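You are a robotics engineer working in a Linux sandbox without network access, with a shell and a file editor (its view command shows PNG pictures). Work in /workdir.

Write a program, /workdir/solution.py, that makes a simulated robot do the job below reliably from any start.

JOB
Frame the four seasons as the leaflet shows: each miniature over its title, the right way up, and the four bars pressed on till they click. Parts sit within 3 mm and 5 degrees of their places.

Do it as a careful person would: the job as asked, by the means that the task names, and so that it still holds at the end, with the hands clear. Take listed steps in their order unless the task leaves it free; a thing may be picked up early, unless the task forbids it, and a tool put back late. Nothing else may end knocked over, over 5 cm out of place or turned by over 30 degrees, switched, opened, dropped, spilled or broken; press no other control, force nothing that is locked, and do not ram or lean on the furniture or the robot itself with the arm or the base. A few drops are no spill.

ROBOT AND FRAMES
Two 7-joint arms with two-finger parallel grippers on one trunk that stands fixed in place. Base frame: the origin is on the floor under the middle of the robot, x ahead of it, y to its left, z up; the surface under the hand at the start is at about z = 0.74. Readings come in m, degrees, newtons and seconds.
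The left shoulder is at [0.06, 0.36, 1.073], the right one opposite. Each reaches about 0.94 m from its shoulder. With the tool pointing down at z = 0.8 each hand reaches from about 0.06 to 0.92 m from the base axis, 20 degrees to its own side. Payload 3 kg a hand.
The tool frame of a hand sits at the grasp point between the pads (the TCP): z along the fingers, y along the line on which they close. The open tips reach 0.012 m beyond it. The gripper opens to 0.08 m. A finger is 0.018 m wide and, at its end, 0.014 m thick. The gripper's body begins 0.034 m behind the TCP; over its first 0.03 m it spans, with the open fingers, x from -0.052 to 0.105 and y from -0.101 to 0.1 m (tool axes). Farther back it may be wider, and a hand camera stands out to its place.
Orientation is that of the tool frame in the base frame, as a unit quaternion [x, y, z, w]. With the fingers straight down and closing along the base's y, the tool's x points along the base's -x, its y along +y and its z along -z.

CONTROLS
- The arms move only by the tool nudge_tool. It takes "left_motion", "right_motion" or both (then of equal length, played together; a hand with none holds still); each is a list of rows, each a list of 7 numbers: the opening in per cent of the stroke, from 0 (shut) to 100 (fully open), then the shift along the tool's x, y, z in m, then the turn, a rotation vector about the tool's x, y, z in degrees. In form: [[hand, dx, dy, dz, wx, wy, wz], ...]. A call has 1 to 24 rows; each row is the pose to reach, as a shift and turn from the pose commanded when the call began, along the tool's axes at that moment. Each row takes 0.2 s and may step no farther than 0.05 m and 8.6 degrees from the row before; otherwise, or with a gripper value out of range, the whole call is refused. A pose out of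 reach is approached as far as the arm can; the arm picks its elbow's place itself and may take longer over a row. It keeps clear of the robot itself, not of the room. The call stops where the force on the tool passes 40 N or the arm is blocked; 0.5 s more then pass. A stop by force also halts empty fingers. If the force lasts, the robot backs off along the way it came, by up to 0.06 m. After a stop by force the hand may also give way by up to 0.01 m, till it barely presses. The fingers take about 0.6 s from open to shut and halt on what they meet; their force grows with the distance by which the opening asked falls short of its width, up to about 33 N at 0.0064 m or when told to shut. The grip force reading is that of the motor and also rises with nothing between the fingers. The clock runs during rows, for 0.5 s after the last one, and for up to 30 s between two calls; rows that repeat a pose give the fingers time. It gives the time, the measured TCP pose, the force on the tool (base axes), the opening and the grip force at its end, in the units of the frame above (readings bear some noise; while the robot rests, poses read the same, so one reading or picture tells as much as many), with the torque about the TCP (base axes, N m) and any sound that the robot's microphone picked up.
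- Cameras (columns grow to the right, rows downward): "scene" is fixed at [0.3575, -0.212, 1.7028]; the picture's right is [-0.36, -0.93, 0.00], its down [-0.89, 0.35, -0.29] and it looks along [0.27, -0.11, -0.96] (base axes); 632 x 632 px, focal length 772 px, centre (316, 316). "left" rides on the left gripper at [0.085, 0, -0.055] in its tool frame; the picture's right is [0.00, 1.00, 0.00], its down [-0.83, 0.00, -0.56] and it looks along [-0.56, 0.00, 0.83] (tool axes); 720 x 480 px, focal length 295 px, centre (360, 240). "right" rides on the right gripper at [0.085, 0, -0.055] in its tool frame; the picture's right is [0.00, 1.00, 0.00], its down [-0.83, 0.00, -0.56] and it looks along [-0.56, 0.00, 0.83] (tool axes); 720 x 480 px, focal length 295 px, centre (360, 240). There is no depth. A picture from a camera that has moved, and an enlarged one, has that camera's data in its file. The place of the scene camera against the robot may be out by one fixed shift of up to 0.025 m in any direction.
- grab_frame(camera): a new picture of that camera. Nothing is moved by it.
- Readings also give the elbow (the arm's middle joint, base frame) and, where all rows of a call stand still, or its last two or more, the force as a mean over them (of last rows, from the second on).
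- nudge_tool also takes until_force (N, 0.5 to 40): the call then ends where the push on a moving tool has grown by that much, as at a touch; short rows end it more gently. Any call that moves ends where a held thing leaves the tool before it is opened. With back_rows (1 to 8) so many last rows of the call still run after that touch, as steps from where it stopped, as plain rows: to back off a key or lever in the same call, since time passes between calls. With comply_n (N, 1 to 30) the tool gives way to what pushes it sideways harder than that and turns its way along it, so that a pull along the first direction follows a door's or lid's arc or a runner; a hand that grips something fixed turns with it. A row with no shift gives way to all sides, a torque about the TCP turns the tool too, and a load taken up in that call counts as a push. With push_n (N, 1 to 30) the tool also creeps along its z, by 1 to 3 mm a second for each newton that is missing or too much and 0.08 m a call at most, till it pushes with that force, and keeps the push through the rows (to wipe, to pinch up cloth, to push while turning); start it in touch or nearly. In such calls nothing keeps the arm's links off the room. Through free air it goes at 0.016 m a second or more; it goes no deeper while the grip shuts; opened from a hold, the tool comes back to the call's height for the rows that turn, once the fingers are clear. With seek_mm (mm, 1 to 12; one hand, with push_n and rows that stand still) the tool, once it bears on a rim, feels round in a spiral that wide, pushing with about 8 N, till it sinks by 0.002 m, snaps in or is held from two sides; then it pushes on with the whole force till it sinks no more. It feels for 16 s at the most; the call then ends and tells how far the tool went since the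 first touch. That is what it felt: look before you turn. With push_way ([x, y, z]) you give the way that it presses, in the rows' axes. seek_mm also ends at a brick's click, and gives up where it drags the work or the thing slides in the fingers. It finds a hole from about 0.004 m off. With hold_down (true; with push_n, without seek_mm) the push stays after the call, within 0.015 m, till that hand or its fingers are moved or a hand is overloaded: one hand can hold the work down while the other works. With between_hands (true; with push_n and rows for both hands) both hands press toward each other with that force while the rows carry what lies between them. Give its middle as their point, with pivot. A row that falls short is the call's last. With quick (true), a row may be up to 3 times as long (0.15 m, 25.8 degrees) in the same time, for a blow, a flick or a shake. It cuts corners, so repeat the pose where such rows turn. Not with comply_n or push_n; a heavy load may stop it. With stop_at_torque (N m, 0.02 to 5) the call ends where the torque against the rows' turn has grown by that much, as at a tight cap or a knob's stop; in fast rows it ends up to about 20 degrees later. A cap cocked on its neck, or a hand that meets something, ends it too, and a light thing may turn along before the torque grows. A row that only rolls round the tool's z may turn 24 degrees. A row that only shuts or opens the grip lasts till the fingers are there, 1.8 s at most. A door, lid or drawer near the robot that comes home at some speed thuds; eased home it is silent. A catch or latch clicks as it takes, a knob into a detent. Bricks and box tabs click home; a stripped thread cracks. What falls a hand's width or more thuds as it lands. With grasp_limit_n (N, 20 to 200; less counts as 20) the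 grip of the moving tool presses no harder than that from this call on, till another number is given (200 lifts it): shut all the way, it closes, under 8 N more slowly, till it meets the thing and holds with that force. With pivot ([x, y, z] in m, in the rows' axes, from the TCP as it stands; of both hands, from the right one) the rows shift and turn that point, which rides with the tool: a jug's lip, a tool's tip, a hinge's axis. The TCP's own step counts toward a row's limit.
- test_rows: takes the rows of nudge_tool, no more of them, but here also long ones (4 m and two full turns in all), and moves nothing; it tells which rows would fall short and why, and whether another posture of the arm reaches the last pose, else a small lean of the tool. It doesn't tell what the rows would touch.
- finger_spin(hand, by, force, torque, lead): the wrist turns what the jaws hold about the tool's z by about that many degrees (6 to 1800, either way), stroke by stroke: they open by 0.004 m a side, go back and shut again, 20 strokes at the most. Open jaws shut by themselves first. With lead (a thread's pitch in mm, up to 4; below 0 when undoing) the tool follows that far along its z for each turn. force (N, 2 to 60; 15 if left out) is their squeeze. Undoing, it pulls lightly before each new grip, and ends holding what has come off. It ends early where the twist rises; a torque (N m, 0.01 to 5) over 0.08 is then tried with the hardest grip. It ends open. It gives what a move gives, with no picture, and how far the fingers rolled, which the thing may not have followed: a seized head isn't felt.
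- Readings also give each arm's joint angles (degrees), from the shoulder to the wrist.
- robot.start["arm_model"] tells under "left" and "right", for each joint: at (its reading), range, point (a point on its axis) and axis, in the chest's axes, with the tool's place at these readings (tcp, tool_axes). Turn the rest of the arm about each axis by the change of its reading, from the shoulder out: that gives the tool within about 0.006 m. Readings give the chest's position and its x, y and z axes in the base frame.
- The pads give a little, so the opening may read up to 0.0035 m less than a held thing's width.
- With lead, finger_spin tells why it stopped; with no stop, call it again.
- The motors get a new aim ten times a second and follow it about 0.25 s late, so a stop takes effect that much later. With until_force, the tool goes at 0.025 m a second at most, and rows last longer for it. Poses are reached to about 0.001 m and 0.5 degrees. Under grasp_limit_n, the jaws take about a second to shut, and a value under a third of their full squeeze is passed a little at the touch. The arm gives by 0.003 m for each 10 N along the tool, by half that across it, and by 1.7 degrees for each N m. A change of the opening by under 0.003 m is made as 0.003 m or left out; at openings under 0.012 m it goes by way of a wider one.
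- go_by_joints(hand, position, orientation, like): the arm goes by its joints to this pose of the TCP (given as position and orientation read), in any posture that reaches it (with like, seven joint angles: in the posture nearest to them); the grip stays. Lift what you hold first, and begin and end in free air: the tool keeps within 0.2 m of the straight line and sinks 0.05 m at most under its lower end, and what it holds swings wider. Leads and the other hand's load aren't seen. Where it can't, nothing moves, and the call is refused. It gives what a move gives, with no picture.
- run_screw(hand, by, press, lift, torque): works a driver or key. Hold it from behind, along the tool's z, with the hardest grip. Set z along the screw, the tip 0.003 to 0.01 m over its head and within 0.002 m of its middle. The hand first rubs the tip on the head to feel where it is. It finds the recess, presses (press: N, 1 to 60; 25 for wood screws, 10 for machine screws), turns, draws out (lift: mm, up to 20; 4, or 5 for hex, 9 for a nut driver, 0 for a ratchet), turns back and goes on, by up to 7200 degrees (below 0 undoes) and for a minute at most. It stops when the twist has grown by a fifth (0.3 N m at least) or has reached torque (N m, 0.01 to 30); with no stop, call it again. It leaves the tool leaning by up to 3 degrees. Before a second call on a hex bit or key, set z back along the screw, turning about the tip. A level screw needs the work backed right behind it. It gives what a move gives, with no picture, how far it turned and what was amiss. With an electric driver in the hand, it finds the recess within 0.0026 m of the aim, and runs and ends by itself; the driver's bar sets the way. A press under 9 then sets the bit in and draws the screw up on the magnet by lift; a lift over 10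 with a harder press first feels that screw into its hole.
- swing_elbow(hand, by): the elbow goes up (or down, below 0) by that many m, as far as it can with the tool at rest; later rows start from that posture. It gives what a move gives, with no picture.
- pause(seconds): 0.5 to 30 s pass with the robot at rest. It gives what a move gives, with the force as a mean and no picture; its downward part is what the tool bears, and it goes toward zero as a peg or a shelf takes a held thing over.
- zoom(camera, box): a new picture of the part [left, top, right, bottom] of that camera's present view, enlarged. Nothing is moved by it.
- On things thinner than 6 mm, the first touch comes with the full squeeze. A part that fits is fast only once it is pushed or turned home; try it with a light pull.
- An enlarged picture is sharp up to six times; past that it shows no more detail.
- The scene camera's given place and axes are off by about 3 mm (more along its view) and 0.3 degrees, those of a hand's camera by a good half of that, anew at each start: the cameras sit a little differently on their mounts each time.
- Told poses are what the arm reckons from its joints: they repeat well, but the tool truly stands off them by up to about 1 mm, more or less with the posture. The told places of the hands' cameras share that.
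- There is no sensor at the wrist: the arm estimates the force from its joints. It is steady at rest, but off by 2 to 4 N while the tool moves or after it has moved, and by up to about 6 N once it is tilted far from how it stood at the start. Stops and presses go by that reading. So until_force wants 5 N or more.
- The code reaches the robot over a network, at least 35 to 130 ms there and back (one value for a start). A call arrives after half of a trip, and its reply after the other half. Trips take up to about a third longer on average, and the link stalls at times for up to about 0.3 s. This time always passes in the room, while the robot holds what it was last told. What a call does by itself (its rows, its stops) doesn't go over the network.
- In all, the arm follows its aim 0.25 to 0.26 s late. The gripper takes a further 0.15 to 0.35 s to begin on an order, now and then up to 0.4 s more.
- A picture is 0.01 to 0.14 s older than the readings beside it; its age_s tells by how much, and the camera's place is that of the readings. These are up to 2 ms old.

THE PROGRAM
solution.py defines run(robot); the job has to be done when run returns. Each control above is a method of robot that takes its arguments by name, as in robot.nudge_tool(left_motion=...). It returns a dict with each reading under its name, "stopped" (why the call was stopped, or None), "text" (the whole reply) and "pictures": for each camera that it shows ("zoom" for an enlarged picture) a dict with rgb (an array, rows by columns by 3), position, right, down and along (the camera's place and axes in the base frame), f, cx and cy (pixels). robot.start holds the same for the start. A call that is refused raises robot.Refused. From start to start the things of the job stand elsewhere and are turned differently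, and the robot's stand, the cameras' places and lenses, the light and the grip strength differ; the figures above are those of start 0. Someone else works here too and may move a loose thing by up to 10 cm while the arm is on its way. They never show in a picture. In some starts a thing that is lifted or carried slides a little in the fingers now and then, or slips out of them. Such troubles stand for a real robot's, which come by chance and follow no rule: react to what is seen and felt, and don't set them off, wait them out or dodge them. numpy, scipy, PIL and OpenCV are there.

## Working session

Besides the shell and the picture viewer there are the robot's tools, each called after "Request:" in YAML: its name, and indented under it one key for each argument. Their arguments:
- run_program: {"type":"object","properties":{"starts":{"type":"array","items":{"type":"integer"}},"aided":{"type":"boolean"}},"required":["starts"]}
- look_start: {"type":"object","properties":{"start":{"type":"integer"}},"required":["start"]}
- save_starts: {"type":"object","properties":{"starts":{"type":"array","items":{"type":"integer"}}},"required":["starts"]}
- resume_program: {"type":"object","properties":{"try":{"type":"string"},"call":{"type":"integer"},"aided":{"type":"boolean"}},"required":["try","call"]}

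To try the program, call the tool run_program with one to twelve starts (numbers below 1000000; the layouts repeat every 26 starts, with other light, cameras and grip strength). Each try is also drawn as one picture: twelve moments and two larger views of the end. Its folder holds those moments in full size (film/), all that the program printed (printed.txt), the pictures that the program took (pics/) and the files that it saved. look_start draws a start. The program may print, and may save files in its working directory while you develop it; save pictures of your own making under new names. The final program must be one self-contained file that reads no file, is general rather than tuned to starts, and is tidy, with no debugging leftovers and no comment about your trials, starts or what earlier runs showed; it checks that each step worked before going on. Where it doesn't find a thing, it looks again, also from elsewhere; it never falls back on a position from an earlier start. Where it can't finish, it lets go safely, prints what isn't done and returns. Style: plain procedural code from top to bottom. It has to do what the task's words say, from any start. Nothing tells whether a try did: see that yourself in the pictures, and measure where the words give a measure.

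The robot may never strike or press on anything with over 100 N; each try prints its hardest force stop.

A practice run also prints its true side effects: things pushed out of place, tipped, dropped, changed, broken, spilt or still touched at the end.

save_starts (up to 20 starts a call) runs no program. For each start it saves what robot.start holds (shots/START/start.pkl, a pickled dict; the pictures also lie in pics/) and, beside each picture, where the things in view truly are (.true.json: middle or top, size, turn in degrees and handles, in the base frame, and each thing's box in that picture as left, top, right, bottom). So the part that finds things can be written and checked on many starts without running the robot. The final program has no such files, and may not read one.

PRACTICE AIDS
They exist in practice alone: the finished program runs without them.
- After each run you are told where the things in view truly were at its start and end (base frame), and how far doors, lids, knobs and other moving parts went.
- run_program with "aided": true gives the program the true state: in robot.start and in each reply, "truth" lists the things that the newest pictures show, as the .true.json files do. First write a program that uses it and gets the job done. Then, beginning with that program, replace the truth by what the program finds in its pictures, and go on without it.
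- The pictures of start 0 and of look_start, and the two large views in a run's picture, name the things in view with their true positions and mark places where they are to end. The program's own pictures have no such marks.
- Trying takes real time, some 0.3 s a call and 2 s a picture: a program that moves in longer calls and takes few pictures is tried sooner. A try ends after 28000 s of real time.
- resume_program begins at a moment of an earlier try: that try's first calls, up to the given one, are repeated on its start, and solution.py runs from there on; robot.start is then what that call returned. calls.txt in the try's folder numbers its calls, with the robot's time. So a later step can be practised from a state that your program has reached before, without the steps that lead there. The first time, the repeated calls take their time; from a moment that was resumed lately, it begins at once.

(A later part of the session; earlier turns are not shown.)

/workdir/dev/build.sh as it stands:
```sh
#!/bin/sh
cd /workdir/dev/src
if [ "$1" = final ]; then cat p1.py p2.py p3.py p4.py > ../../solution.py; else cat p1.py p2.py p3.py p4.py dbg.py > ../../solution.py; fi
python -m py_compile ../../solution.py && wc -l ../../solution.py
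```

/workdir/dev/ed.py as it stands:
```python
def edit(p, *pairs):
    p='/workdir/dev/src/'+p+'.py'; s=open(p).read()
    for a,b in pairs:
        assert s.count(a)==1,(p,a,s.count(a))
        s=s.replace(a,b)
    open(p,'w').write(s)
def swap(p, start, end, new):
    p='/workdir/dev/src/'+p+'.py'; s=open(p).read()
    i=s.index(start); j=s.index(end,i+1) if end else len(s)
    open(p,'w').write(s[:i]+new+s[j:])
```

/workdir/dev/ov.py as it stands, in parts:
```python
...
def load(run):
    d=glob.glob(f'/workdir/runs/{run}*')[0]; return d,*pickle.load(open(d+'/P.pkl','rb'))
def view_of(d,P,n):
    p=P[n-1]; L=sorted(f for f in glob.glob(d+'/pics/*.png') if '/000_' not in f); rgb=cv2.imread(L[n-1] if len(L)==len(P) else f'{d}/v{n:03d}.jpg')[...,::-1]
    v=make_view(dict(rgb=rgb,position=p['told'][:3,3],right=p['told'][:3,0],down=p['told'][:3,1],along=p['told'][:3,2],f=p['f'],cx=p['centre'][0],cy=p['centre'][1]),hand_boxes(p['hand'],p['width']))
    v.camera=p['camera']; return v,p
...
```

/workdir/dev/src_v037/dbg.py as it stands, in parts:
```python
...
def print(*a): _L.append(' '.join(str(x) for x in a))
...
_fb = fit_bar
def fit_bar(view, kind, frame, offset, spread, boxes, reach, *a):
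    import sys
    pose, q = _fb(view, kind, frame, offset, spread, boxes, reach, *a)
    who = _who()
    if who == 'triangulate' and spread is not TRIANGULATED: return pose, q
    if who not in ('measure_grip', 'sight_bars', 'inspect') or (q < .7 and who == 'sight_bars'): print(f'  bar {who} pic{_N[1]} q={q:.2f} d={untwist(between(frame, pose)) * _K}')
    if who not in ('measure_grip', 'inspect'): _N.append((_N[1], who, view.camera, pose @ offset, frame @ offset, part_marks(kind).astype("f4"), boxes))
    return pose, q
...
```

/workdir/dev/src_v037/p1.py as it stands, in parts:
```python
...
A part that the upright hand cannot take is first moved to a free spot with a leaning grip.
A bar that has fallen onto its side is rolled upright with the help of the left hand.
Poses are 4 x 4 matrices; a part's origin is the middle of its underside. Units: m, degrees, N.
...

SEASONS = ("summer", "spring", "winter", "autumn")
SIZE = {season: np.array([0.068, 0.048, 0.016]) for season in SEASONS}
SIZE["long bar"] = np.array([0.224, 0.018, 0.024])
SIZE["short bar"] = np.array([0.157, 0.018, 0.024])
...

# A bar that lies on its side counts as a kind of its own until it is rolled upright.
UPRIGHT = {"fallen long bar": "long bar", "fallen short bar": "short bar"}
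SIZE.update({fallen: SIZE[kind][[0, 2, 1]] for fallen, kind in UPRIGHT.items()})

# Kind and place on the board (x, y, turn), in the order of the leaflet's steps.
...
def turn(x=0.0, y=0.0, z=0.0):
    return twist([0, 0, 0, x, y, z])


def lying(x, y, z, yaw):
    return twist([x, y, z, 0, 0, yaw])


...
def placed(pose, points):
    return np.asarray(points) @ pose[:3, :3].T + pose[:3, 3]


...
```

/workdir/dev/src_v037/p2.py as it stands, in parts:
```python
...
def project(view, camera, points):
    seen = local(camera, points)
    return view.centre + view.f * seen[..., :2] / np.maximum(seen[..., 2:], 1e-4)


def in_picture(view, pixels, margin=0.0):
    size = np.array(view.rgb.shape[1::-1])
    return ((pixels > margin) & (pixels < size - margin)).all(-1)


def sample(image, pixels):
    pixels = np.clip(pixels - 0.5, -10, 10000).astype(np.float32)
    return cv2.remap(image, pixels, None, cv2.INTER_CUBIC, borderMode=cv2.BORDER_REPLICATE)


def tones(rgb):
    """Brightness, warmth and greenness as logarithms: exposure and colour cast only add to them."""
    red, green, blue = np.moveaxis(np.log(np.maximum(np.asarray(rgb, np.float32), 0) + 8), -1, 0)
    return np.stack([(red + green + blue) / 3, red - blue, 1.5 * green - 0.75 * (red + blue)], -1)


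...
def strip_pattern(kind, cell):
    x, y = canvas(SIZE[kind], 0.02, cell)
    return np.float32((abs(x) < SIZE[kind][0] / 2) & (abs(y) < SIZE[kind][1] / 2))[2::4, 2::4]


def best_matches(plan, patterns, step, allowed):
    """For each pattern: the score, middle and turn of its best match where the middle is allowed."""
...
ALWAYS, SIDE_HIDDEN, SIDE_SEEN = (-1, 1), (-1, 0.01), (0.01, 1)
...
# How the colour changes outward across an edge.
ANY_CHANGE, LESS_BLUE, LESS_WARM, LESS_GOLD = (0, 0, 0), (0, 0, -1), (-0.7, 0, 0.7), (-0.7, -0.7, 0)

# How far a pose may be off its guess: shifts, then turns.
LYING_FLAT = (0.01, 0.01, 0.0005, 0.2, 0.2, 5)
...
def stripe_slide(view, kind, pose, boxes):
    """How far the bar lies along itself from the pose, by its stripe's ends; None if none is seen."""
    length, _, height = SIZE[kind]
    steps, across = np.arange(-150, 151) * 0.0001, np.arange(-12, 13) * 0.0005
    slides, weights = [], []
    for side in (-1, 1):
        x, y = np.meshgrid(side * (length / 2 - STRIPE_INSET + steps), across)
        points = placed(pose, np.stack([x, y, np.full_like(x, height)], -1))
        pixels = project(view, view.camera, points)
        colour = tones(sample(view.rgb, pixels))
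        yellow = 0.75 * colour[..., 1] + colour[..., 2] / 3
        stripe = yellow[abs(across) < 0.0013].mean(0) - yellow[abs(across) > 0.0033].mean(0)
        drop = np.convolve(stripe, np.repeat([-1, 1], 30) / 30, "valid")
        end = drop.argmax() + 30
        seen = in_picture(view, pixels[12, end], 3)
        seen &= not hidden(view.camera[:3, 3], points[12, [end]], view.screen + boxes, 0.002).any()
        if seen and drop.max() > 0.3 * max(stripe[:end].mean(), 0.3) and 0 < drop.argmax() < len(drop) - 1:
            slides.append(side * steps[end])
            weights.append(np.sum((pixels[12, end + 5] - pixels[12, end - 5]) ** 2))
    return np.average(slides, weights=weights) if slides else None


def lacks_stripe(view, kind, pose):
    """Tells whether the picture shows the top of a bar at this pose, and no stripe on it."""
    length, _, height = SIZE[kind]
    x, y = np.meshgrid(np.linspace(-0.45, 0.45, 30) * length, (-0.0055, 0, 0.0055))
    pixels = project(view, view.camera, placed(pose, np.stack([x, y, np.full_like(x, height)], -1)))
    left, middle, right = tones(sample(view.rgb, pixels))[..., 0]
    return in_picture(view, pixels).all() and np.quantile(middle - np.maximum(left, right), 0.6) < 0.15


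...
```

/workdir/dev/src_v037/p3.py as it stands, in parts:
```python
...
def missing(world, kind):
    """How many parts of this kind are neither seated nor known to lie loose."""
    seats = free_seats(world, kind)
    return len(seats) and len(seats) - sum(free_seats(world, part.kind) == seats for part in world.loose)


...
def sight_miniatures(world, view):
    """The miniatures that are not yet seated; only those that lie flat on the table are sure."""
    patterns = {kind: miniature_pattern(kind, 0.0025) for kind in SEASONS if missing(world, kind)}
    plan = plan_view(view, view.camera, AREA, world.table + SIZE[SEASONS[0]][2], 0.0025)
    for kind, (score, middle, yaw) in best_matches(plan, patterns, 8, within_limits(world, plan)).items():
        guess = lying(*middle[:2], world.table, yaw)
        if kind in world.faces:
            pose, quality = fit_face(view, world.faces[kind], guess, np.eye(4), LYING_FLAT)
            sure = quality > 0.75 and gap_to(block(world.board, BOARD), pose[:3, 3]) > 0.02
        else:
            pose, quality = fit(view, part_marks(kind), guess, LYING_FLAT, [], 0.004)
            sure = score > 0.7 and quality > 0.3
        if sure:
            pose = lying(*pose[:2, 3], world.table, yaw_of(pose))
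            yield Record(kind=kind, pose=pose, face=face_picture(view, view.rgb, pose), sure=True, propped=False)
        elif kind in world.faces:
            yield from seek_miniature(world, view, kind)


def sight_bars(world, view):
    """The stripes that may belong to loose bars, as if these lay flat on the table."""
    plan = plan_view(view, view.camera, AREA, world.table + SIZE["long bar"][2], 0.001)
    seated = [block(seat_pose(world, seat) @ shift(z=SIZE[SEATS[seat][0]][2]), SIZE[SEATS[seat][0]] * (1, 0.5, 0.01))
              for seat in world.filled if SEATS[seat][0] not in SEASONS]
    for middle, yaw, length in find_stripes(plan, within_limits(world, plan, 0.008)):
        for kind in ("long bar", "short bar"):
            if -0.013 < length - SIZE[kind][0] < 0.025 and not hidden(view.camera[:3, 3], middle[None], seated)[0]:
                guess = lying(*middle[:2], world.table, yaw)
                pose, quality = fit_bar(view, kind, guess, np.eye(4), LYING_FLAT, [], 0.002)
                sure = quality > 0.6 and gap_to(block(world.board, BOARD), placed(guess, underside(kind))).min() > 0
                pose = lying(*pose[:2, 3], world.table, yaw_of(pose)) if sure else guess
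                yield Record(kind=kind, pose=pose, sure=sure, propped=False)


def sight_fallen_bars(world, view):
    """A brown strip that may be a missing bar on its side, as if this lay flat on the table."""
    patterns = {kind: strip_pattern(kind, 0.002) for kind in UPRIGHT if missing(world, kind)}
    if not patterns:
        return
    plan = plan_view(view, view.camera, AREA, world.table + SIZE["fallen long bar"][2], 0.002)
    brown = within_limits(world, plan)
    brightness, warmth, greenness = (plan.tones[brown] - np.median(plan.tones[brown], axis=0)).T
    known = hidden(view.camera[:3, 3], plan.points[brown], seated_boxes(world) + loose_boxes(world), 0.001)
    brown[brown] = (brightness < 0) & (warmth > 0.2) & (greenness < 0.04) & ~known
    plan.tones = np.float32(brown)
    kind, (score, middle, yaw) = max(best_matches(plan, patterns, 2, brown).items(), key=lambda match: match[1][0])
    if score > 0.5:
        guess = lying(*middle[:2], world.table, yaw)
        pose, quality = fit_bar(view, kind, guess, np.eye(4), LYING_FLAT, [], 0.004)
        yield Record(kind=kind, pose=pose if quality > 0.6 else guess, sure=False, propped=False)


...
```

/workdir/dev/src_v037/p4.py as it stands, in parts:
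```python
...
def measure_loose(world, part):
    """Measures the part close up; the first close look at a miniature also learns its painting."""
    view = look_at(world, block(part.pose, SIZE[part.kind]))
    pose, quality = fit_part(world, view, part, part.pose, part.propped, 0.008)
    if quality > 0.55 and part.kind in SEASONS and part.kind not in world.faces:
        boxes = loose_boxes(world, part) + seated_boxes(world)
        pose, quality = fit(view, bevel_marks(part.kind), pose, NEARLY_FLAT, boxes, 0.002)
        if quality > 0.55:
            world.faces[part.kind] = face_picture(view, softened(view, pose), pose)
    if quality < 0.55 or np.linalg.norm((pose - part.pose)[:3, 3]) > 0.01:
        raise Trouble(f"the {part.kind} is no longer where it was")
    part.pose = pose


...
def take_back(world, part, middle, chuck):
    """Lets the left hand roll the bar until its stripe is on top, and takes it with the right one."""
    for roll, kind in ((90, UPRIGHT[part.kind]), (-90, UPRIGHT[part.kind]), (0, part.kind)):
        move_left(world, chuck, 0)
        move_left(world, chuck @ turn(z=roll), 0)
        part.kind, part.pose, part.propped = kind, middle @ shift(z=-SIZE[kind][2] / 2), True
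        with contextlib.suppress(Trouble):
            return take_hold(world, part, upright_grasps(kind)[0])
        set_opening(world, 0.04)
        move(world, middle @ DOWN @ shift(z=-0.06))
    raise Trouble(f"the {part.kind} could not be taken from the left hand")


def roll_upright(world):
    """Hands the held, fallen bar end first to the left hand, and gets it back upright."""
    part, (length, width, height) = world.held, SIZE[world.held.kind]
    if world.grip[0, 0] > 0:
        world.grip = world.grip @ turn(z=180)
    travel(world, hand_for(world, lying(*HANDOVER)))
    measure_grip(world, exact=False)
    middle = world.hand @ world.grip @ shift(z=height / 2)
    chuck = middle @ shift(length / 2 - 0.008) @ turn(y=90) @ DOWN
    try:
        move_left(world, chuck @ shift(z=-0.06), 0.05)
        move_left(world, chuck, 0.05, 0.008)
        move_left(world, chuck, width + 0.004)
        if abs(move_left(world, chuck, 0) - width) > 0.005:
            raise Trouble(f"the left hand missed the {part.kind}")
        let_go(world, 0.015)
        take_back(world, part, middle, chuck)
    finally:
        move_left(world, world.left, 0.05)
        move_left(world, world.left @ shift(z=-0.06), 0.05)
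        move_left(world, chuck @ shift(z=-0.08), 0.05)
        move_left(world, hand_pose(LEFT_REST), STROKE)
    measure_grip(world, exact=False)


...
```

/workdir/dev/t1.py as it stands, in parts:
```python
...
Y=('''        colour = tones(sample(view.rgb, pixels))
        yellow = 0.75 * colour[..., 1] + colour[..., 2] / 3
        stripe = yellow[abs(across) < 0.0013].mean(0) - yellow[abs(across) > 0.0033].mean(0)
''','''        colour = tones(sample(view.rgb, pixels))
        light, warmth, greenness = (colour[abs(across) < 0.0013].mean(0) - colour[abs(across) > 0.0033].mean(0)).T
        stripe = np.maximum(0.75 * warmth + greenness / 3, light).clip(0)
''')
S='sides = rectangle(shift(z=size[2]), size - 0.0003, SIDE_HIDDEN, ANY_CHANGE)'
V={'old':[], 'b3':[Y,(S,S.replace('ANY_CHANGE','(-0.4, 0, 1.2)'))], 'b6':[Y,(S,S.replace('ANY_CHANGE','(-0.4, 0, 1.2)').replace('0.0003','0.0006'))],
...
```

```bash
cd /workdir/dev; python - <<'E'
exec(open('ed.py').read())
edit('p1',
('''A bar that has fallen onto its side is rolled upright with the help of the left hand.''','''A bar that has fallen onto its side or its top is rolled upright with the help of the left hand.'''),
('''SEASONS = ("summer", "spring", "winter", "autumn")
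''','''SEASONS = ("summer", "spring", "winter", "autumn")
BARS = ("long bar", "short bar")
'''),
('''# A bar that lies on its side counts as a kind of its own until it is rolled upright.
UPRIGHT = {"fallen long bar": "long bar", "fallen short bar": "short bar"}
SIZE.update({fallen: SIZE[kind][[0, 2, 1]] for fallen, kind in UPRIGHT.items()})
''','''# A bar on its side (fallen) or on its top (upturned) counts as a kind of its own until it is rolled upright.
UPRIGHT = {f"{state} {bar}": bar for state in ("fallen", "upturned") for bar in BARS}
SIZE.update({kind: SIZE[bar][[0, 2, 1]] if "fallen" in kind else SIZE[bar] for kind, bar in UPRIGHT.items()})
'''))
edit('p2',
('''ANY_CHANGE, LESS_BLUE, LESS_WARM, LESS_GOLD = (0, 0, 0), (0, 0, -1), (-0.7, 0, 0.7), (-0.7, -0.7, 0)
''','''ANY_CHANGE, LESS_BLUE, LESS_WARM = (0, 0, 0), (0, 0, -1), (-0.7, 0, 0.7)
LESS_GOLD, LESS_BROWN = (-0.7, -0.7, 0), (-0.4, 0, 1.2)
'''),
('size - 0.0003, SIDE_HIDDEN, ANY_CHANGE)','size - 0.0005, SIDE_HIDDEN, LESS_BROWN)'),
('''        yellow = 0.75 * colour[..., 1] + colour[..., 2] / 3
        stripe = yellow[abs(across) < 0.0013].mean(0) - yellow[abs(across) > 0.0033].mean(0)
''','''        light, warmth, greenness = (colour[abs(across) < 0.0013].mean(0) - colour[abs(across) > 0.0033].mean(0)).T
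        stripe = np.maximum(0.75 * warmth + greenness / 3, light).clip(0)
'''),
('''    """How far the bar lies along itself from the pose, by its stripe's ends; None if none is seen."""
''','''    """How far the bar lies along itself from the pose, by its stripe's ends; None if none is seen.

    The stripe stands out by its yellow in the shade, and by its brightness where it glares.
    """
'''))
swap('p2','def lacks_stripe','def fit_bar','''def top_lines(view, kind, pose, offsets):
    """The brightness along lines on the top of a bar at this pose, and whether they are all in the picture."""
    length, _, height = SIZE[kind]
    x, y = np.meshgrid(np.linspace(-0.45, 0.45, 100) * length, offsets)
    pixels = project(view, view.camera, placed(pose, np.stack([x, y, np.full_like(x, height)], -1)))
    return tones(sample(view.rgb, pixels))[..., 0], in_picture(view, pixels).all()


def lacks_stripe(view, kind, pose):
    (left, middle, right), seen = top_lines(view, kind, pose, (-0.0055, 0, 0.0055))
    return seen and np.quantile(middle - np.maximum(left, right), 0.6) < 0.15


def shows_holes(view, kind, pose):
    """Tells whether each half of the bar's top has a dark spot, as the holes for the pegs are."""
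    lines, _ = top_lines(view, kind, pose, (-0.004, -0.002, 0, 0.002, 0.004))
    return all((np.median(half, axis=1) - half.min(1)).max() > 0.35 for half in np.hsplit(lines, 2))


''')
edit('p3',
('''        for kind in ("long bar", "short bar"):
''','''        for kind in BARS:
'''),
('''    """A brown strip that may be a missing bar on its side, as if this lay flat on the table."""
    patterns = {kind: strip_pattern(kind, 0.002) for kind in UPRIGHT if missing(world, kind)}
''','''    """A brown strip that may be a missing bar on its side or its top, as if this lay flat on the table."""
    patterns = {bar: strip_pattern(f"fallen {bar}", 0.002) for bar in BARS if missing(world, bar)}
'''),
('''    kind, (score, middle, yaw) = max(best_matches(plan, patterns, 2, brown)''','''    bar, (score, middle, yaw) = max(best_matches(plan, patterns, 2, brown)'''),
('''        guess = lying(*middle[:2], world.table, yaw)
        pose, quality = fit_bar(view, kind, guess, np.eye(4), LYING_FLAT, [], 0.004)
        yield Record(kind=kind, pose=pose if''','''        guess = lying(*middle[:2], world.table, yaw)
        kind = f"upturned {bar}" if shows_holes(view, bar, guess) else f"fallen {bar}"
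        pose, quality = fit_bar(view, kind, guess, np.eye(4), LYING_FLAT, [], 0.004)
        yield Record(kind=kind, pose=pose if'''))
edit('p4',
('np.linalg.norm((pose - part.pose)[:3, 3]) > 0.01:','np.linalg.norm((pose - part.pose)[:3, 3]) > 0.014:'),
('''    """Lets the left hand roll the bar until its stripe is on top, and takes it with the right one."""
    for roll, kind in ((90, UPRIGHT[part.kind]), (-90, UPRIGHT[part.kind]), (0, part.kind)):
''','''    """Lets the left hand roll the bar a quarter turn toward upright, and takes it with the right one."""
    rolled = UPRIGHT[part.kind] if "fallen" in part.kind else f"fallen {UPRIGHT[part.kind]}"
    for roll, kind in ((90, rolled), (-90, rolled), (0, part.kind)):
'''),
('''def roll_upright(world):
    """Hands the held, fallen bar end first to the left hand, and gets it back upright."""''','''def roll_bar(world):
    """Hands the held bar end first to the left hand, and gets it back rolled by a quarter turn."""'''),
('''        roll_upright(world)
''','''        roll_bar(world)
'''))
E
cat > t3.py <<'E'
exec(open('/workdir/dev/ov.py').read().split("if __name__")[0])
import os
for d in sorted(glob.glob('/workdir/runs/03[2358]_*')):
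    if not os.path.exists(d+'/P.pkl'): continue
    P,F=pickle.load(open(d+'/P.pkl','rb')); out=[]
    for n,who,cam,pose,guess,marks,boxes in F:
        if who=='sight_fallen_bars':
            n=[k+1 for k,p in enumerate(P) if np.allclose(p['camera'],cam)][-1] if not np.allclose(P[n-1]['camera'],cam) else n
            v,p=view_of(d,P,n); bar='long bar' if np.ptp(marks[:,0])>.19 else 'short bar'
            lines,_=top_lines(v,bar,guess,(-0.004,-0.002,0,0.002,0.004))
            h=[(np.median(x,axis=1)-x.min(1)).max() for x in np.hsplit(lines,2)]
            q=[fit_bar(v,f'{s} {bar}',guess,np.eye(4),LYING_FLAT,[],.004)[1] for s in('fallen','upturned')]
            out.append(f'{n}:h{min(h):.2f} q{q[0]:.1f}/{q[1]:.1f}')
    if out: print(os.path.basename(d),' | '.join(out))
E
python t3.py
```

```text
032_start18 1:h0.04 q1.0/0.6 | 6:h0.04 q1.0/0.6
033_start5 1:h0.19 q0.9/0.7 | 6:h0.13 q1.0/0.6
035_start5 1:h0.20 q1.0/0.6 | 1:h0.19 q0.9/0.6 | 11:h0.16 q1.0/0.6 | 21:h0.17 q0.9/0.8 | 23:h0.15 q1.0/0.6 | 25:h0.16 q0.9/0.7 | 30:h0.15 q1.0/0.4
038_start35 57:h0.08 q0.5/0.7 | 63:h0.13 q1.0/0.6 | 67:h1.57 q0.8/1.0 | 70:h1.65 q0.6/1.0 | 73:h1.66 q0.5/1.0 | 73:h1.34 q0.4/0.3 | 76:h1.57 q0.8/1.0 | 79:h1.53 q0.8/1.0 | 82:h1.63 q0.6/1.0 | 85:h1.71 q0.6/1.0 | 88:h1.59 q0.8/1.0
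038_start39 106:h0.04 q1.0/0.7 | 115:h0.05 q0.9/0.8 | 120:h0.05 q1.0/0.6
```

```bash
cd /workdir; sed -i 's/half.min(1)).max() > 0.35/half.min(1)).max() > 0.6/' dev/src/p2.py; dev/resume.sh 038_start35 244; tail -1 solution.py
```

```text
_RESUME = ('038_start35', 244, None)
```

Request:
resume_program:
  try: "038_start35"
  call: 244

```text
start 35: the program ran to its end; ended at 1015 s after 248 calls; force stops 0; side effects: none; picture: runs/039_start35/film.png
truly, at the start (base frame, m): frame backboard middle [0.691, -0.204, 0.752], turned -83.0 degrees; autumn miniature middle [0.526, -0.425, 0.748], turned 113.0 degrees; winter miniature middle [0.654, -0.419, 0.748], turned 71.0 degrees; spring miniature middle [0.782, -0.425, 0.748], turned -100.0 degrees; summer miniature middle [0.875, -0.448, 0.748], turned 60.0 degrees; long frame bar middle [0.834, -0.197, 0.752], turned -94.0 degrees; short frame bar middle [0.698, -0.033, 0.752], turned -94.0 degrees; long frame bar middle [0.896, -0.214, 0.752], turned -88.0 degrees; short frame bar middle [0.721, 0.025, 0.752], turned -89.0 degrees; rinsing grid middle [0.665, 0.112, 0.767], turned 90.0 degrees; yellow rinsing cup middle [0.665, 0.195, 0.762], turned 90.0 degrees; rinsing grid middle [0.753, 0.112, 0.767], turned 90.0 degrees; blue rinsing cup middle [0.753, 0.195, 0.762], turned 90.0 degrees
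truly, at the end (base frame, m): frame backboard middle [0.692, -0.203, 0.752], turned -83.0 degrees; autumn miniature middle [0.654, -0.164, 0.762], turned -83.0 degrees; winter miniature middle [0.665, -0.25, 0.762], turned -83.0 degrees; spring miniature middle [0.726, -0.156, 0.762], turned -83.0 degrees; summer miniature middle [0.736, -0.241, 0.762], turned -83.0 degrees; long frame bar middle [0.604, -0.214, 0.766], turned -83.0 degrees; short frame bar middle [0.679, -0.101, 0.766], turned -83.0 degrees; long frame bar middle [0.779, -0.193, 0.766], turned -83.0 degrees; short frame bar middle [0.704, -0.306, 0.766], turned -83.0 degrees; yellow rinsing cup middle [0.665, 0.195, 0.762], turned 90.0 degrees
Looking again: a move was stopped: stopped in row 6 (right hand): the held thing left the tool; the commanded pose is now the measured one.
END filled [0, 1, 2, 3, 5, 4, 6, 7] elbow [0.046, 64.4, 1.0] cpu 47
```

```bash
cd /workdir; dev/build.sh; cp -r dev/src dev/src_v040
```

```text
1854 ../../solution.py
```

Request:
run_program:
  starts: [40,41,42,43,44,45,46,47,48,49,50,51]

```text
start 40: the program ran to its end; ended at 1228 s after 618 calls; force stops 0; side effects: none; picture: runs/040_start40/film.png
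truly, at the start (base frame, m): frame backboard middle [0.621, -0.228, 0.752], turned -173.0 degrees; autumn miniature middle [0.67, -0.466, 0.748], turned 64.0 degrees; winter miniature middle [0.795, -0.474, 0.748], turned 10.0 degrees; spring miniature middle [0.799, -0.372, 0.748], turned -105.0 degrees; summer miniature middle [0.905, -0.451, 0.748], turned 65.0 degrees; long frame bar middle [0.817, -0.198, 0.752], turned -86.0 degrees; short frame bar middle [0.639, -0.055, 0.752], turned -118.0 degrees; long frame bar middle [0.88, -0.239, 0.752], turned -84.0 degrees; short frame bar middle [0.703, 0.027, 0.752], turned -94.0 degrees; rinsing grid middle [0.665, 0.112, 0.767], turned 90.0 degrees; yellow rinsing cup middle [0.665, 0.195, 0.762], turned 90.0 degrees; rinsing grid middle [0.753, 0.112, 0.767], turned 90.0 degrees; blue rinsing cup middle [0.753, 0.195, 0.762], turned 90.0 degrees
truly, at the end (base frame, m): frame backboard middle [0.621, -0.228, 0.752], turned -173.0 degrees; autumn miniature middle [0.66, -0.191, 0.762], turned -173.0 degrees; winter miniature middle [0.574, -0.201, 0.762], turned -173.0 degrees; spring miniature middle [0.669, -0.261, 0.762], turned -173.0 degrees; summer miniature middle [0.584, -0.272, 0.762], turned -173.0 degrees; long frame bar middle [0.61, -0.141, 0.766], turned -173.0 degrees; short frame bar middle [0.723, -0.216, 0.766], turned -173.0 degrees; long frame bar middle [0.632, -0.316, 0.766], turned -173.0 degrees; short frame bar middle [0.519, -0.241, 0.766], turned -173.0 degrees; yellow rinsing cup middle [0.665, 0.195, 0.762], turned 90.0 degrees
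Looking again: no summer is in sight.
Looking again: no summer is in sight.
Looking again: no summer is in sight.
Looking again: no summer is in sight.
Looking again: the winter is no longer where it was.
Looking again: a move was stopped: stopped in row 11 (right hand): the held thing left the tool; the commanded pose is now the measured one.
Looking again: a move was stopped: stopped in row 17 (right hand): the held thing left the tool; the commanded pose is now the measured one.
The four seasons are framed.
END filled [0, 1, 2, 3, 5, 4, 7, 6] elbow [0.05, 66.8, 23.0] cpu 176

start 41: the program ran to its end; ended at 656 s after 338 calls; force stops 0; side effects: none; picture: runs/040_start41/film.png
truly, at the start (base frame, m): frame backboard middle [0.569, -0.196, 0.752], turned -83.0 degrees; autumn miniature middle [0.448, -0.394, 0.748], turned 156.0 degrees; winter miniature middle [0.645, -0.374, 0.748], turned -69.0 degrees; spring miniature middle [0.627, -0.481, 0.748], turned 160.0 degrees; summer miniature middle [0.767, -0.472, 0.748], turned -164.0 degrees; long frame bar middle [0.738, -0.203, 0.752], turned -102.0 degrees; short frame bar middle [0.605, -0.042, 0.752], turned -90.0 degrees; long frame bar middle [0.804, -0.272, 0.752], turned -90.0 degrees; short frame bar middle [0.666, 0.028, 0.752], turned -76.0 degrees; rinsing grid middle [0.565, 0.112, 0.767], turned 90.0 degrees; yellow rinsing cup middle [0.565, 0.195, 0.762], turned 90.0 degrees; rinsing grid middle [0.653, 0.112, 0.767], turned 90.0 degrees; blue rinsing cup middle [0.653, 0.195, 0.762], turned 90.0 degrees
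truly, at the end (base frame, m): frame backboard middle [0.569, -0.196, 0.752], turned -83.0 degrees; autumn miniature middle [0.532, -0.157, 0.762], turned -83.0 degrees; winter miniature middle [0.542, -0.242, 0.762], turned -83.0 degrees; spring miniature middle [0.603, -0.148, 0.762], turned -83.0 degrees; summer miniature middle [0.613, -0.233, 0.762], turned -83.0 degrees; long frame bar middle [0.482, -0.206, 0.766], turned -83.0 degrees; short frame bar middle [0.557, -0.093, 0.766], turned -83.0 degrees; long frame bar middle [0.656, -0.185, 0.766], turned -83.0 degrees; short frame bar middle [0.581, -0.298, 0.766], turned -83.0 degrees; yellow rinsing cup middle [0.565, 0.195, 0.762], turned 90.0 degrees; brush washer base middle [0.625, 0.35, 0.758], turned -90.0 degrees; red ringed brush middle [0.62, 0.483, 0.761], turned -90.0 degrees; yellow ringed brush middle [0.62, 0.514, 0.761], turned -90.0 degrees; blue rinsing cup middle [0.653, 0.195, 0.762], turned 90.0 degrees; rinsing grid middle [0.565, 0.112, 0.767], turned 90.0 degrees
The four seasons are framed.
END filled [0, 1, 2, 3, 5, 4, 6, 7] elbow [0.068, 58.1, 10.0] cpu 79

start 42: the program ran to its end; ended at 665 s after 345 calls; force stops 0; side effects: none; picture: runs/040_start42/film.png
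truly, at the start (base frame, m): frame backboard middle [0.635, -0.296, 0.752], turned 13.0 degrees; autumn miniature middle [0.441, -0.397, 0.748], turned -142.0 degrees; winter miniature middle [0.569, -0.502, 0.748], turned -57.0 degrees; spring miniature middle [0.726, -0.502, 0.748], turned -108.0 degrees; summer miniature middle [0.809, -0.457, 0.748], turned 94.0 degrees; long frame bar middle [0.811, -0.221, 0.752], turned -92.0 degrees; short frame bar middle [0.673, -0.106, 0.752], turned -99.0 degrees; long frame bar middle [0.853, -0.26, 0.752], turned -90.0 degrees; short frame bar middle [0.606, -0.024, 0.752], turned -100.0 degrees; rinsing grid middle [0.615, 0.062, 0.767], turned 90.0 degrees; yellow rinsing cup middle [0.615, 0.145, 0.762], turned 90.0 degrees; rinsing grid middle [0.703, 0.062, 0.767], turned 90.0 degrees; blue rinsing cup middle [0.703, 0.145, 0.762], turned 90.0 degrees; rinsing grid middle [0.791, 0.062, 0.767], turned 90.0 degrees; red rinsing cup middle [0.791, 0.145, 0.762], turned 90.0 degrees
truly, at the end (base frame, m): frame backboard middle [0.635, -0.296, 0.752], turned 13.0 degrees; autumn miniature middle [0.6, -0.337, 0.762], turned 13.0 degrees; winter miniature middle [0.684, -0.318, 0.762], turned 13.0 degrees; spring miniature middle [0.584, -0.268, 0.762], turned 13.0 degrees; summer miniature middle [0.668, -0.248, 0.762], turned 13.0 degrees; long frame bar middle [0.616, -0.21, 0.766], turned -167.0 degrees; short frame bar middle [0.534, -0.318, 0.766], turned 13.0 degrees; long frame bar middle [0.654, -0.382, 0.766], turned 13.0 degrees; short frame bar middle [0.735, -0.273, 0.766], turned 13.0 degrees; red ringed brush middle [0.67, 0.433, 0.761], turned -90.0 degrees; yellow ringed brush middle [0.67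, 0.464, 0.761], turned -90.0 degrees; brush washer base middle [0.675, 0.3, 0.758], turned -90.0 degrees; yellow rinsing cup middle [0.615, 0.145, 0.762], turned 90.0 degrees
The four seasons are framed.
END filled [0, 1, 2, 3, 4, 5, 6, 7] elbow [0.102, 66.7, 11.0] cpu 76

start 43: the program ran to its end; ended at 600 s after 302 calls; force stops 0; side effects: none; picture: runs/040_start43/film.png
truly, at the start (base frame, m): frame backboard middle [0.555, -0.202, 0.752], turned -6.0 degrees; autumn miniature middle [0.539, -0.426, 0.748], turned -127.0 degrees; winter miniature middle [0.636, -0.392, 0.748], turned 89.0 degrees; spring miniature middle [0.745, -0.48, 0.748], turned -99.0 degrees; summer miniature middle [0.734, -0.385, 0.748], turned -35.0 degrees; long frame bar middle [0.759, -0.181, 0.752], turned -99.0 degrees; short frame bar middle [0.595, -0.038, 0.752], turned -85.0 degrees; long frame bar middle [0.828, -0.187, 0.752], turned -88.0 degrees; short frame bar middle [0.617, 0.024, 0.752], turned -76.0 degrees; rinsing grid middle [0.615, 0.112, 0.767], turned 90.0 degrees; yellow rinsing cup middle [0.615, 0.195, 0.762], turned 90.0 degrees; rinsing grid middle [0.703, 0.112, 0.767], turned 90.0 degrees; blue rinsing cup middle [0.703, 0.195, 0.762], turned 90.0 degrees; rinsing grid middle [0.791, 0.112, 0.767], turned 90.0 degrees; red rinsing cup middle [0.791, 0.195, 0.762], turned 90.0 degrees
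truly, at the end (base frame, m): frame backboard middle [0.555, -0.202, 0.752], turned -6.0 degrees; autumn miniature middle [0.509, -0.23, 0.762], turned -6.0 degrees; winter miniature middle [0.595, -0.239, 0.762], turned -6.0 degrees; spring miniature middle [0.517, -0.158, 0.762], turned -6.0 degrees; summer miniature middle [0.603, -0.168, 0.762], turned -6.0 degrees; long frame bar middle [0.546, -0.29, 0.766], turned 174.0 degrees; short frame bar middle [0.453, -0.191, 0.766], turned -6.0 degrees; long frame bar middle [0.565, -0.115, 0.766], turned 174.0 degrees; short frame bar middle [0.658, -0.213, 0.766], turned -6.0 degrees; yellow rinsing cup middle [0.615, 0.195, 0.762], turned 90.0 degrees; brush washer base middle [0.675, 0.35, 0.758], turned -90.0 degrees; red ringed brush middle [0.67, 0.483, 0.761], turned -90.0 degrees; yellow ringed brush middle [0.67, 0.514, 0.761], turned -90.0 degrees
The four seasons are framed.
END filled [0, 1, 2, 3, 5, 4, 6, 7] elbow [0.063, 57.1, 5.0] cpu 68

start 44: the program ran to its end; ended at 593 s after 296 calls; force stops 0; side effects: none; picture: runs/040_start44/film.png
truly, at the start (base frame, m): frame backboard middle [0.641, -0.215, 0.752], turned -87.0 degrees; autumn miniature middle [0.464, -0.327, 0.748], turned -76.0 degrees; winter miniature middle [0.647, -0.376, 0.748], turned -173.0 degrees; spring miniature middle [0.751, -0.41, 0.748], turned 65.0 degrees; summer miniature middle [0.835, -0.378, 0.748], turned 98.0 degrees; long frame bar middle [0.801, -0.148, 0.752], turned -84.0 degrees; short frame bar middle [0.605, -0.024, 0.752], turned -76.0 degrees; long frame bar middle [0.853, -0.21, 0.752], turned -90.0 degrees; short frame bar middle [0.629, 0.057, 0.752], turned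 -87.0 degrees; rinsing grid middle [0.615, 0.112, 0.767], turned 90.0 degrees; yellow rinsing cup middle [0.615, 0.195, 0.762], turned 90.0 degrees; rinsing grid middle [0.703, 0.112, 0.767], turned 90.0 degrees; blue rinsing cup middle [0.703, 0.195, 0.762], turned 90.0 degrees; rinsing grid middle [0.791, 0.112, 0.767], turned 90.0 degrees; red rinsing cup middle [0.791, 0.195, 0.762], turned 90.0 degrees
truly, at the end (base frame, m): frame backboard middle [0.641, -0.215, 0.752], turned -87.0 degrees; autumn miniature middle [0.606, -0.173, 0.762], turned -87.0 degrees; winter miniature middle [0.611, -0.259, 0.762], turned -87.0 degrees; spring miniature middle [0.678, -0.17, 0.762], turned -87.0 degrees; summer miniature middle [0.683, -0.256, 0.762], turned -87.0 degrees; long frame bar middle [0.553, -0.22, 0.766], turned -87.0 degrees; short frame bar middle [0.636, -0.112, 0.766], turned -87.0 degrees; long frame bar middle [0.729, -0.211, 0.766], turned -87.0 degrees; short frame bar middle [0.646, -0.318, 0.766], turned -87.0 degrees; yellow rinsing cup middle [0.615, 0.195, 0.762], turned 90.0 degrees; brush washer base middle [0.675, 0.35, 0.758], turned -90.0 degrees; red ringed brush middle [0.67, 0.483, 0.761], turned -90.0 degrees; yellow ringed brush middle [0.67, 0.514, 0.761], turned -90.0 degrees
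The four seasons are framed.
END filled [0, 1, 2, 3, 5, 4, 6, 7] elbow [0.061, 65.2, 6.0] cpu 69

start 45: the program ran to its end; ended at 785 s after 416 calls; force stops 0; side effects: none; picture: runs/040_start45/film.png
truly, at the start (base frame, m): frame backboard middle [0.569, -0.226, 0.752], turned -12.0 degrees; autumn miniature middle [0.475, -0.389, 0.748], turned -171.0 degrees; winter miniature middle [0.607, -0.407, 0.748], turned 73.0 degrees; spring miniature middle [0.707, -0.395, 0.748], turned -168.0 degrees; summer miniature middle [0.785, -0.38, 0.748], turned 95.0 degrees; long frame bar middle [0.758, -0.164, 0.752], turned -94.0 degrees; short frame bar middle [0.56, -0.045, 0.752], turned 99.0 degrees; long frame bar middle [0.808, -0.215, 0.752], turned -90.0 degrees; short frame bar middle [0.679, 0.037, 0.752], turned -98.0 degrees; rinsing grid middle [0.565, 0.112, 0.767], turned 90.0 degrees; yellow rinsing cup middle [0.565, 0.195, 0.762], turned 90.0 degrees; rinsing grid middle [0.653, 0.112, 0.767], turned 90.0 degrees; blue rinsing cup middle [0.653, 0.195, 0.762], turned 90.0 degrees; rinsing grid middle [0.741, 0.112, 0.767], turned 90.0 degrees; red rinsing cup middle [0.741, 0.195, 0.762], turned 90.0 degrees; brush washer base middle [0.625, 0.35, 0.758], turned -90.0 degrees
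truly, at the end (base frame, m): frame backboard middle [0.569, -0.227, 0.752], turned -12.0 degrees; autumn miniature middle [0.52, -0.25, 0.762], turned -12.0 degrees; winter miniature middle [0.604, -0.268, 0.762], turned -12.0 degrees; spring miniature middle [0.535, -0.18, 0.762], turned -12.0 degrees; summer miniature middle [0.619, -0.198, 0.762], turned -12.0 degrees; long frame bar middle [0.551, -0.313, 0.766], turned -12.0 degrees; short frame bar middle [0.67, -0.249, 0.766], turned 168.0 degrees; long frame bar middle [0.588, -0.141, 0.766], turned -12.0 degrees; short frame bar middle [0.468, -0.205, 0.766], turned -12.0 degrees; yellow rinsing cup middle [0.565, 0.195, 0.762], turned 90.0 degrees; brush washer base middle [0.625, 0.35, 0.758], turned -90.0 degrees; red ringed brush middle [0.62, 0.483, 0.761], turned -90.0 degrees; yellow ringed brush middle [0.62, 0.514, 0.761], turned -90.0 degrees; blue rinsing cup middle [0.653, 0.195, 0.762], turned 90.0 degrees; rinsing grid middle [0.565, 0.112, 0.767], turned 90.0 degrees
Looking again: the fingers met something at the upturned short bar.
Looking again: the upturned short bar is no longer where it was.
Looking again: no short bar is in sight.
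The four seasons are framed.
END filled [0, 1, 2, 3, 5, 4, 6, 7] elbow [0.043, 66.6, 18.0] cpu 121

start 46: the program ran to its end; ended at 756 s after 389 calls; force stops 0; side effects: none; picture: runs/040_start46/film.png
truly, at the start (base frame, m): frame backboard middle [0.603, -0.19, 0.752], turned -87.0 degrees; autumn miniature middle [0.553, -0.408, 0.748], turned 155.0 degrees; winter miniature middle [0.65, -0.408, 0.748], turned -115.0 degrees; spring miniature middle [0.741, -0.424, 0.748], turned -104.0 degrees; summer miniature middle [0.817, -0.427, 0.748], turned 97.0 degrees; long frame bar middle [0.762, -0.213, 0.752], turned -85.0 degrees; short frame bar middle [0.638, -0.047, 0.752], turned -88.0 degrees; long frame bar middle [0.829, -0.203, 0.752], turned -94.0 degrees; short frame bar middle [0.652, 0.014, 0.752], turned -92.0 degrees; rinsing grid middle [0.615, 0.112, 0.767], turned 90.0 degrees; yellow rinsing cup middle [0.615, 0.195, 0.762], turned 90.0 degrees; rinsing grid middle [0.703, 0.112, 0.767], turned 90.0 degrees; blue rinsing cup middle [0.703, 0.195, 0.762], turned 90.0 degrees; rinsing grid middle [0.791, 0.112, 0.767], turned 90.0 degrees; red rinsing cup middle [0.791, 0.195, 0.762], turned 90.0 degrees; brush washer base middle [0.675, 0.35, 0.758], turned -90.0 degrees
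truly, at the end (base frame, m): frame backboard middle [0.603, -0.19, 0.752], turned -87.0 degrees; autumn miniature middle [0.568, -0.148, 0.762], turned -87.0 degrees; winter miniature middle [0.573, -0.235, 0.762], turned -87.0 degrees; spring miniature middle [0.64, -0.145, 0.762], turned -87.0 degrees; summer miniature middle [0.644, -0.23, 0.762], turned -87.0 degrees; long frame bar middle [0.515, -0.194, 0.766], turned -87.0 degrees; short frame bar middle [0.598, -0.087, 0.766], turned -87.0 degrees; long frame bar middle [0.691, -0.185, 0.766], turned -87.0 degrees; short frame bar middle [0.609, -0.293, 0.766], turned -87.0 degrees; yellow rinsing cup middle [0.615, 0.195, 0.762], turned 90.0 degrees; brush washer base middle [0.675, 0.35, 0.758], turned -90.0 degrees; red ringed brush middle [0.67, 0.483, 0.761], turned -90.0 degrees; yellow ringed brush middle [0.67, 0.514, 0.761], turned -90.0 degrees
Looking again: the winter is no longer where it was.
The four seasons are framed.
END filled [0, 1, 2, 3, 5, 4, 6, 7] elbow [0.054, 65.4, 14.0] cpu 89

start 47: the program ran to its end; ended at 616 s after 309 calls; force stops 0; side effects: none; picture: runs/040_start47/film.png
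truly, at the start (base frame, m): frame backboard middle [0.62, -0.198, 0.752], turned -97.0 degrees; autumn miniature middle [0.584, -0.412, 0.748], turned -179.0 degrees; winter miniature middle [0.692, -0.4, 0.748], turned 103.0 degrees; spring miniature middle [0.789, -0.477, 0.748], turned -79.0 degrees; summer miniature middle [0.825, -0.361, 0.748], turned -169.0 degrees; long frame bar middle [0.786, -0.086, 0.752], turned -97.0 degrees; short frame bar middle [0.655, -0.042, 0.752], turned -90.0 degrees; long frame bar middle [0.847, -0.188, 0.752], turned -89.0 degrees; short frame bar middle [0.645, 0.036, 0.752], turned -93.0 degrees; rinsing grid middle [0.615, 0.112, 0.767], turned 90.0 degrees; rinsing grid middle [0.703, 0.112, 0.767], turned 90.0 degrees; yellow rinsing cup middle [0.615, 0.195, 0.762], turned 90.0 degrees; blue rinsing cup middle [0.703, 0.195, 0.762], turned 90.0 degrees; rinsing grid middle [0.791, 0.112, 0.767], turned 90.0 degrees; red rinsing cup middle [0.791, 0.195, 0.762], turned 90.0 degrees
truly, at the end (base frame, m): frame backboard middle [0.62, -0.198, 0.752], turned -97.0 degrees; autumn miniature middle [0.592, -0.151, 0.762], turned -97.0 degrees; winter miniature middle [0.582, -0.237, 0.762], turned -97.0 degrees; spring miniature middle [0.664, -0.16, 0.762], turned -97.0 degrees; summer miniature middle [0.654, -0.245, 0.762], turned -97.0 degrees; long frame bar middle [0.532, -0.188, 0.766], turned -96.0 degrees; short frame bar middle [0.608, -0.3, 0.766], turned -97.0 degrees; long frame bar middle [0.707, -0.208, 0.766], turned -96.0 degrees; short frame bar middle [0.631, -0.095, 0.766], turned -96.0 degrees; yellow rinsing cup middle [0.615, 0.195, 0.762], turned 90.0 degrees; brush washer base middle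 [0.675, 0.35, 0.758], turned -90.0 degrees; red ringed brush middle [0.67, 0.483, 0.761], turned -90.0 degrees; yellow ringed brush middle [0.67, 0.514, 0.761], turned -90.0 degrees
Looking again: a move was stopped: stopped in row 4 (right hand): the held thing left the tool; the commanded pose is now the measured one.
The four seasons are framed.
END filled [0, 1, 2, 3, 5, 4, 7, 6] elbow [0.072, 57.8, 8.0] cpu 78

start 48: the program ran to its end; ended at 640 s after 326 calls; force stops 0; side effects: none; picture: runs/040_start48/film.png
truly, at the start (base frame, m): frame backboard middle [0.649, -0.181, 0.752], turned -175.0 degrees; autumn miniature middle [0.5, -0.358, 0.748], turned 58.0 degrees; winter miniature middle [0.612, -0.389, 0.748], turned -50.0 degrees; spring miniature middle [0.835, -0.364, 0.748], turned 19.0 degrees; summer miniature middle [0.815, -0.466, 0.748], turned -136.0 degrees; long frame bar middle [0.853, -0.19, 0.752], turned -90.0 degrees; short frame bar middle [0.767, -0.028, 0.752], turned -94.0 degrees; long frame bar middle [0.893, -0.121, 0.752], turned -90.0 degrees; short frame bar middle [0.693, 0.044, 0.752], turned -74.0 degrees; rinsing grid middle [0.665, 0.112, 0.767], turned 90.0 degrees; yellow rinsing cup middle [0.665, 0.195, 0.762], turned 90.0 degrees
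truly, at the end (base frame, m): frame backboard middle [0.65, -0.181, 0.752], turned -175.0 degrees; autumn miniature middle [0.69, -0.145, 0.762], turned -175.0 degrees; winter miniature middle [0.604, -0.152, 0.762], turned -175.0 degrees; spring miniature middle [0.696, -0.216, 0.762], turned -175.0 degrees; summer miniature middle [0.611, -0.224, 0.762], turned -175.0 degrees; long frame bar middle [0.642, -0.094, 0.766], turned -175.0 degrees; short frame bar middle [0.547, -0.19, 0.766], turned -175.0 degrees; long frame bar middle [0.657, -0.269, 0.766], turned -175.0 degrees; short frame bar middle [0.752, -0.172, 0.766], turned -175.0 degrees; yellow rinsing cup middle [0.665, 0.195, 0.762], turned 90.0 degrees
The four seasons are framed.
END filled [0, 1, 2, 3, 5, 4, 7, 6] elbow [0.095, 63.7, 8.0] cpu 77

start 49: the program ran to its end; ended at 685 s after 360 calls; force stops 0; side effects: none; picture: runs/040_start49/film.png
truly, at the start (base frame, m): frame backboard middle [0.665, -0.226, 0.752], turned 0.0 degrees; autumn miniature middle [0.559, -0.429, 0.748], turned 1.0 degrees; winter miniature middle [0.649, -0.428, 0.748], turned 63.0 degrees; spring miniature middle [0.857, -0.282, 0.748], turned -93.0 degrees; summer miniature middle [0.826, -0.417, 0.748], turned -27.0 degrees; long frame bar middle [0.842, -0.12, 0.752], turned -76.0 degrees; short frame bar middle [0.704, -0.073, 0.752], turned -112.0 degrees; long frame bar middle [0.909, -0.21, 0.752], turned -89.0 degrees; short frame bar middle [0.655, 0.019, 0.752], turned 84.0 degrees; rinsing grid middle [0.665, 0.112, 0.767], turned 90.0 degrees; yellow rinsing cup middle [0.665, 0.195, 0.762], turned 90.0 degrees; rinsing grid middle [0.753, 0.112, 0.767], turned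 90.0 degrees; blue rinsing cup middle [0.753, 0.195, 0.762], turned 90.0 degrees; rinsing grid middle [0.841, 0.112, 0.767], turned 90.0 degrees; red rinsing cup middle [0.841, 0.195, 0.762], turned 90.0 degrees; brush washer base middle [0.725, 0.35, 0.758], turned -90.0 degrees
truly, at the end (base frame, m): frame backboard middle [0.665, -0.227, 0.752], turned 0.0 degrees; autumn miniature middle [0.622, -0.26, 0.762], turned 0.0 degrees; winter miniature middle [0.708, -0.259, 0.762], turned 0.0 degrees; spring miniature middle [0.622, -0.188, 0.762], turned 0.0 degrees; summer miniature middle [0.708, -0.187, 0.762], turned 0.0 degrees; long frame bar middle [0.664, -0.139, 0.766], turned 0.0 degrees; short frame bar middle [0.562, -0.227, 0.766], turned 0.0 degrees; long frame bar middle [0.665, -0.315, 0.766], turned -180.0 degrees; short frame bar middle [0.768, -0.226, 0.766], turned -180.0 degrees; yellow rinsing cup middle [0.665, 0.195, 0.762], turned 90.0 degrees
The four seasons are framed.
END filled [0, 1, 2, 3, 4, 5, 6, 7] elbow [0.066, 65.5, 7.0] cpu 86

start 50: the program ran to its end; ended at 618 s after 320 calls; force stops 0; side effects: none; picture: runs/040_start50/film.png
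truly, at the start (base frame, m): frame backboard middle [0.657, -0.195, 0.752], turned -88.0 degrees; autumn miniature middle [0.461, -0.253, 0.748], turned -22.0 degrees; winter miniature middle [0.655, -0.39, 0.748], turned 131.0 degrees; spring miniature middle [0.753, -0.372, 0.748], turned -79.0 degrees; summer miniature middle [0.766, -0.472, 0.748], turned -66.0 degrees; long frame bar middle [0.806, -0.2, 0.752], turned -93.0 degrees; short frame bar middle [0.56, -0.039, 0.752], turned -100.0 degrees; long frame bar middle [0.852, -0.193, 0.752], turned -89.0 degrees; short frame bar middle [0.719, 0.028, 0.752], turned -94.0 degrees; rinsing grid middle [0.615, 0.112, 0.767], turned 90.0 degrees; yellow rinsing cup middle [0.615, 0.195, 0.762], turned 90.0 degrees
truly, at the end (base frame, m): frame backboard middle [0.657, -0.195, 0.752], turned -88.0 degrees; autumn miniature middle [0.623, -0.152, 0.762], turned -89.0 degrees; winter miniature middle [0.625, -0.238, 0.762], turned -88.0 degrees; spring miniature middle [0.695, -0.151, 0.762], turned -88.0 degrees; summer miniature middle [0.698, -0.237, 0.762], turned -89.0 degrees; long frame bar middle [0.569, -0.197, 0.766], turned -88.0 degrees; short frame bar middle [0.654, -0.092, 0.766], turned -88.0 degrees; long frame bar middle [0.745, -0.192, 0.766], turned -88.0 degrees; short frame bar middle [0.66, -0.298, 0.766], turned -88.0 degrees; yellow rinsing cup middle [0.615, 0.195, 0.762], turned 90.0 degrees; brush washer base middle [0.675, 0.35, 0.758], turned -90.0 degrees; red ringed brush middle [0.67, 0.483, 0.761], turned -90.0 degrees; yellow ringed brush middle [0.67, 0.514, 0.761], turned -90.0 degrees
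Looking again: a move was stopped: stopped in row 9 (right hand): the held thing left the tool; the commanded pose is now the measured one.
The four seasons are framed.
END filled [0, 1, 2, 3, 5, 4, 6, 7] elbow [0.066, 58.8, 8.0] cpu 80

start 51: the program ran to its end; ended at 1095 s after 541 calls; force stops 0; side effects: none; picture: runs/040_start51/film.png
truly, at the start (base frame, m): frame backboard middle [0.617, -0.206, 0.752], turned -94.0 degrees; autumn miniature middle [0.38, -0.417, 0.748], turned 83.0 degrees; winter miniature middle [0.634, -0.389, 0.748], turned 77.0 degrees; spring miniature middle [0.626, -0.475, 0.748], turned 176.0 degrees; summer miniature middle [0.758, -0.381, 0.748], turned 104.0 degrees; long frame bar middle [0.753, -0.195, 0.752], turned -92.0 degrees; short frame bar middle [0.609, -0.029, 0.752], turned -91.0 degrees; long frame bar middle [0.803, -0.21, 0.752], turned -90.0 degrees; short frame bar middle [0.675, 0.012, 0.752], turned -94.0 degrees; rinsing grid middle [0.565, 0.112, 0.767], turned 90.0 degrees; yellow rinsing cup middle [0.565, 0.195, 0.762], turned 90.0 degrees; rinsing grid middle [0.653, 0.112, 0.767], turned 90.0 degrees; blue rinsing cup middle [0.653, 0.195, 0.762], turned 90.0 degrees
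truly, at the end (base frame, m): frame backboard middle [0.617, -0.206, 0.752], turned -94.0 degrees; autumn miniature middle [0.588, -0.16, 0.762], turned -94.0 degrees; winter miniature middle [0.581, -0.246, 0.762], turned -94.0 degrees; spring miniature middle [0.659, -0.165, 0.762], turned -94.0 degrees; summer miniature middle [0.653, -0.252, 0.762], turned -94.0 degrees; long frame bar middle [0.529, -0.2, 0.766], turned -94.0 degrees; short frame bar middle [0.61, -0.309, 0.766], turned -94.0 degrees; long frame bar middle [0.705, -0.212, 0.766], turned -94.0 degrees; short frame bar middle [0.624, -0.103, 0.766], turned -94.0 degrees; yellow rinsing cup middle [0.565, 0.195, 0.762], turned 90.0 degrees; brush washer base middle [0.625, 0.35, 0.758], turned -90.0 degrees; red ringed brush middle [0.62, 0.483, 0.761], turned -90.0 degrees; yellow ringed brush middle [0.62, 0.514, 0.761], turned -90.0 degrees; blue rinsing cup middle [0.653, 0.195, 0.762], turned 90.0 degrees; rinsing grid middle [0.565, 0.112, 0.767], turned 90.0 degrees
Looking again: the spring is no longer where it was.
Looking again: a move was stopped: stopped in row 5 (right hand): the held thing left the tool; the commanded pose is now the measured one.
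Looking again: the fingers met something at the short bar.
Looking again: the left hand was stopped: stopped in row 7 (left hand): the held thing left the tool; the commanded pose is now the measured one.
The four seasons are framed.
END filled [0, 1, 2, 3, 5, 4, 7, 6] elbow [0.023, 54.2, 22.0] cpu 123
```

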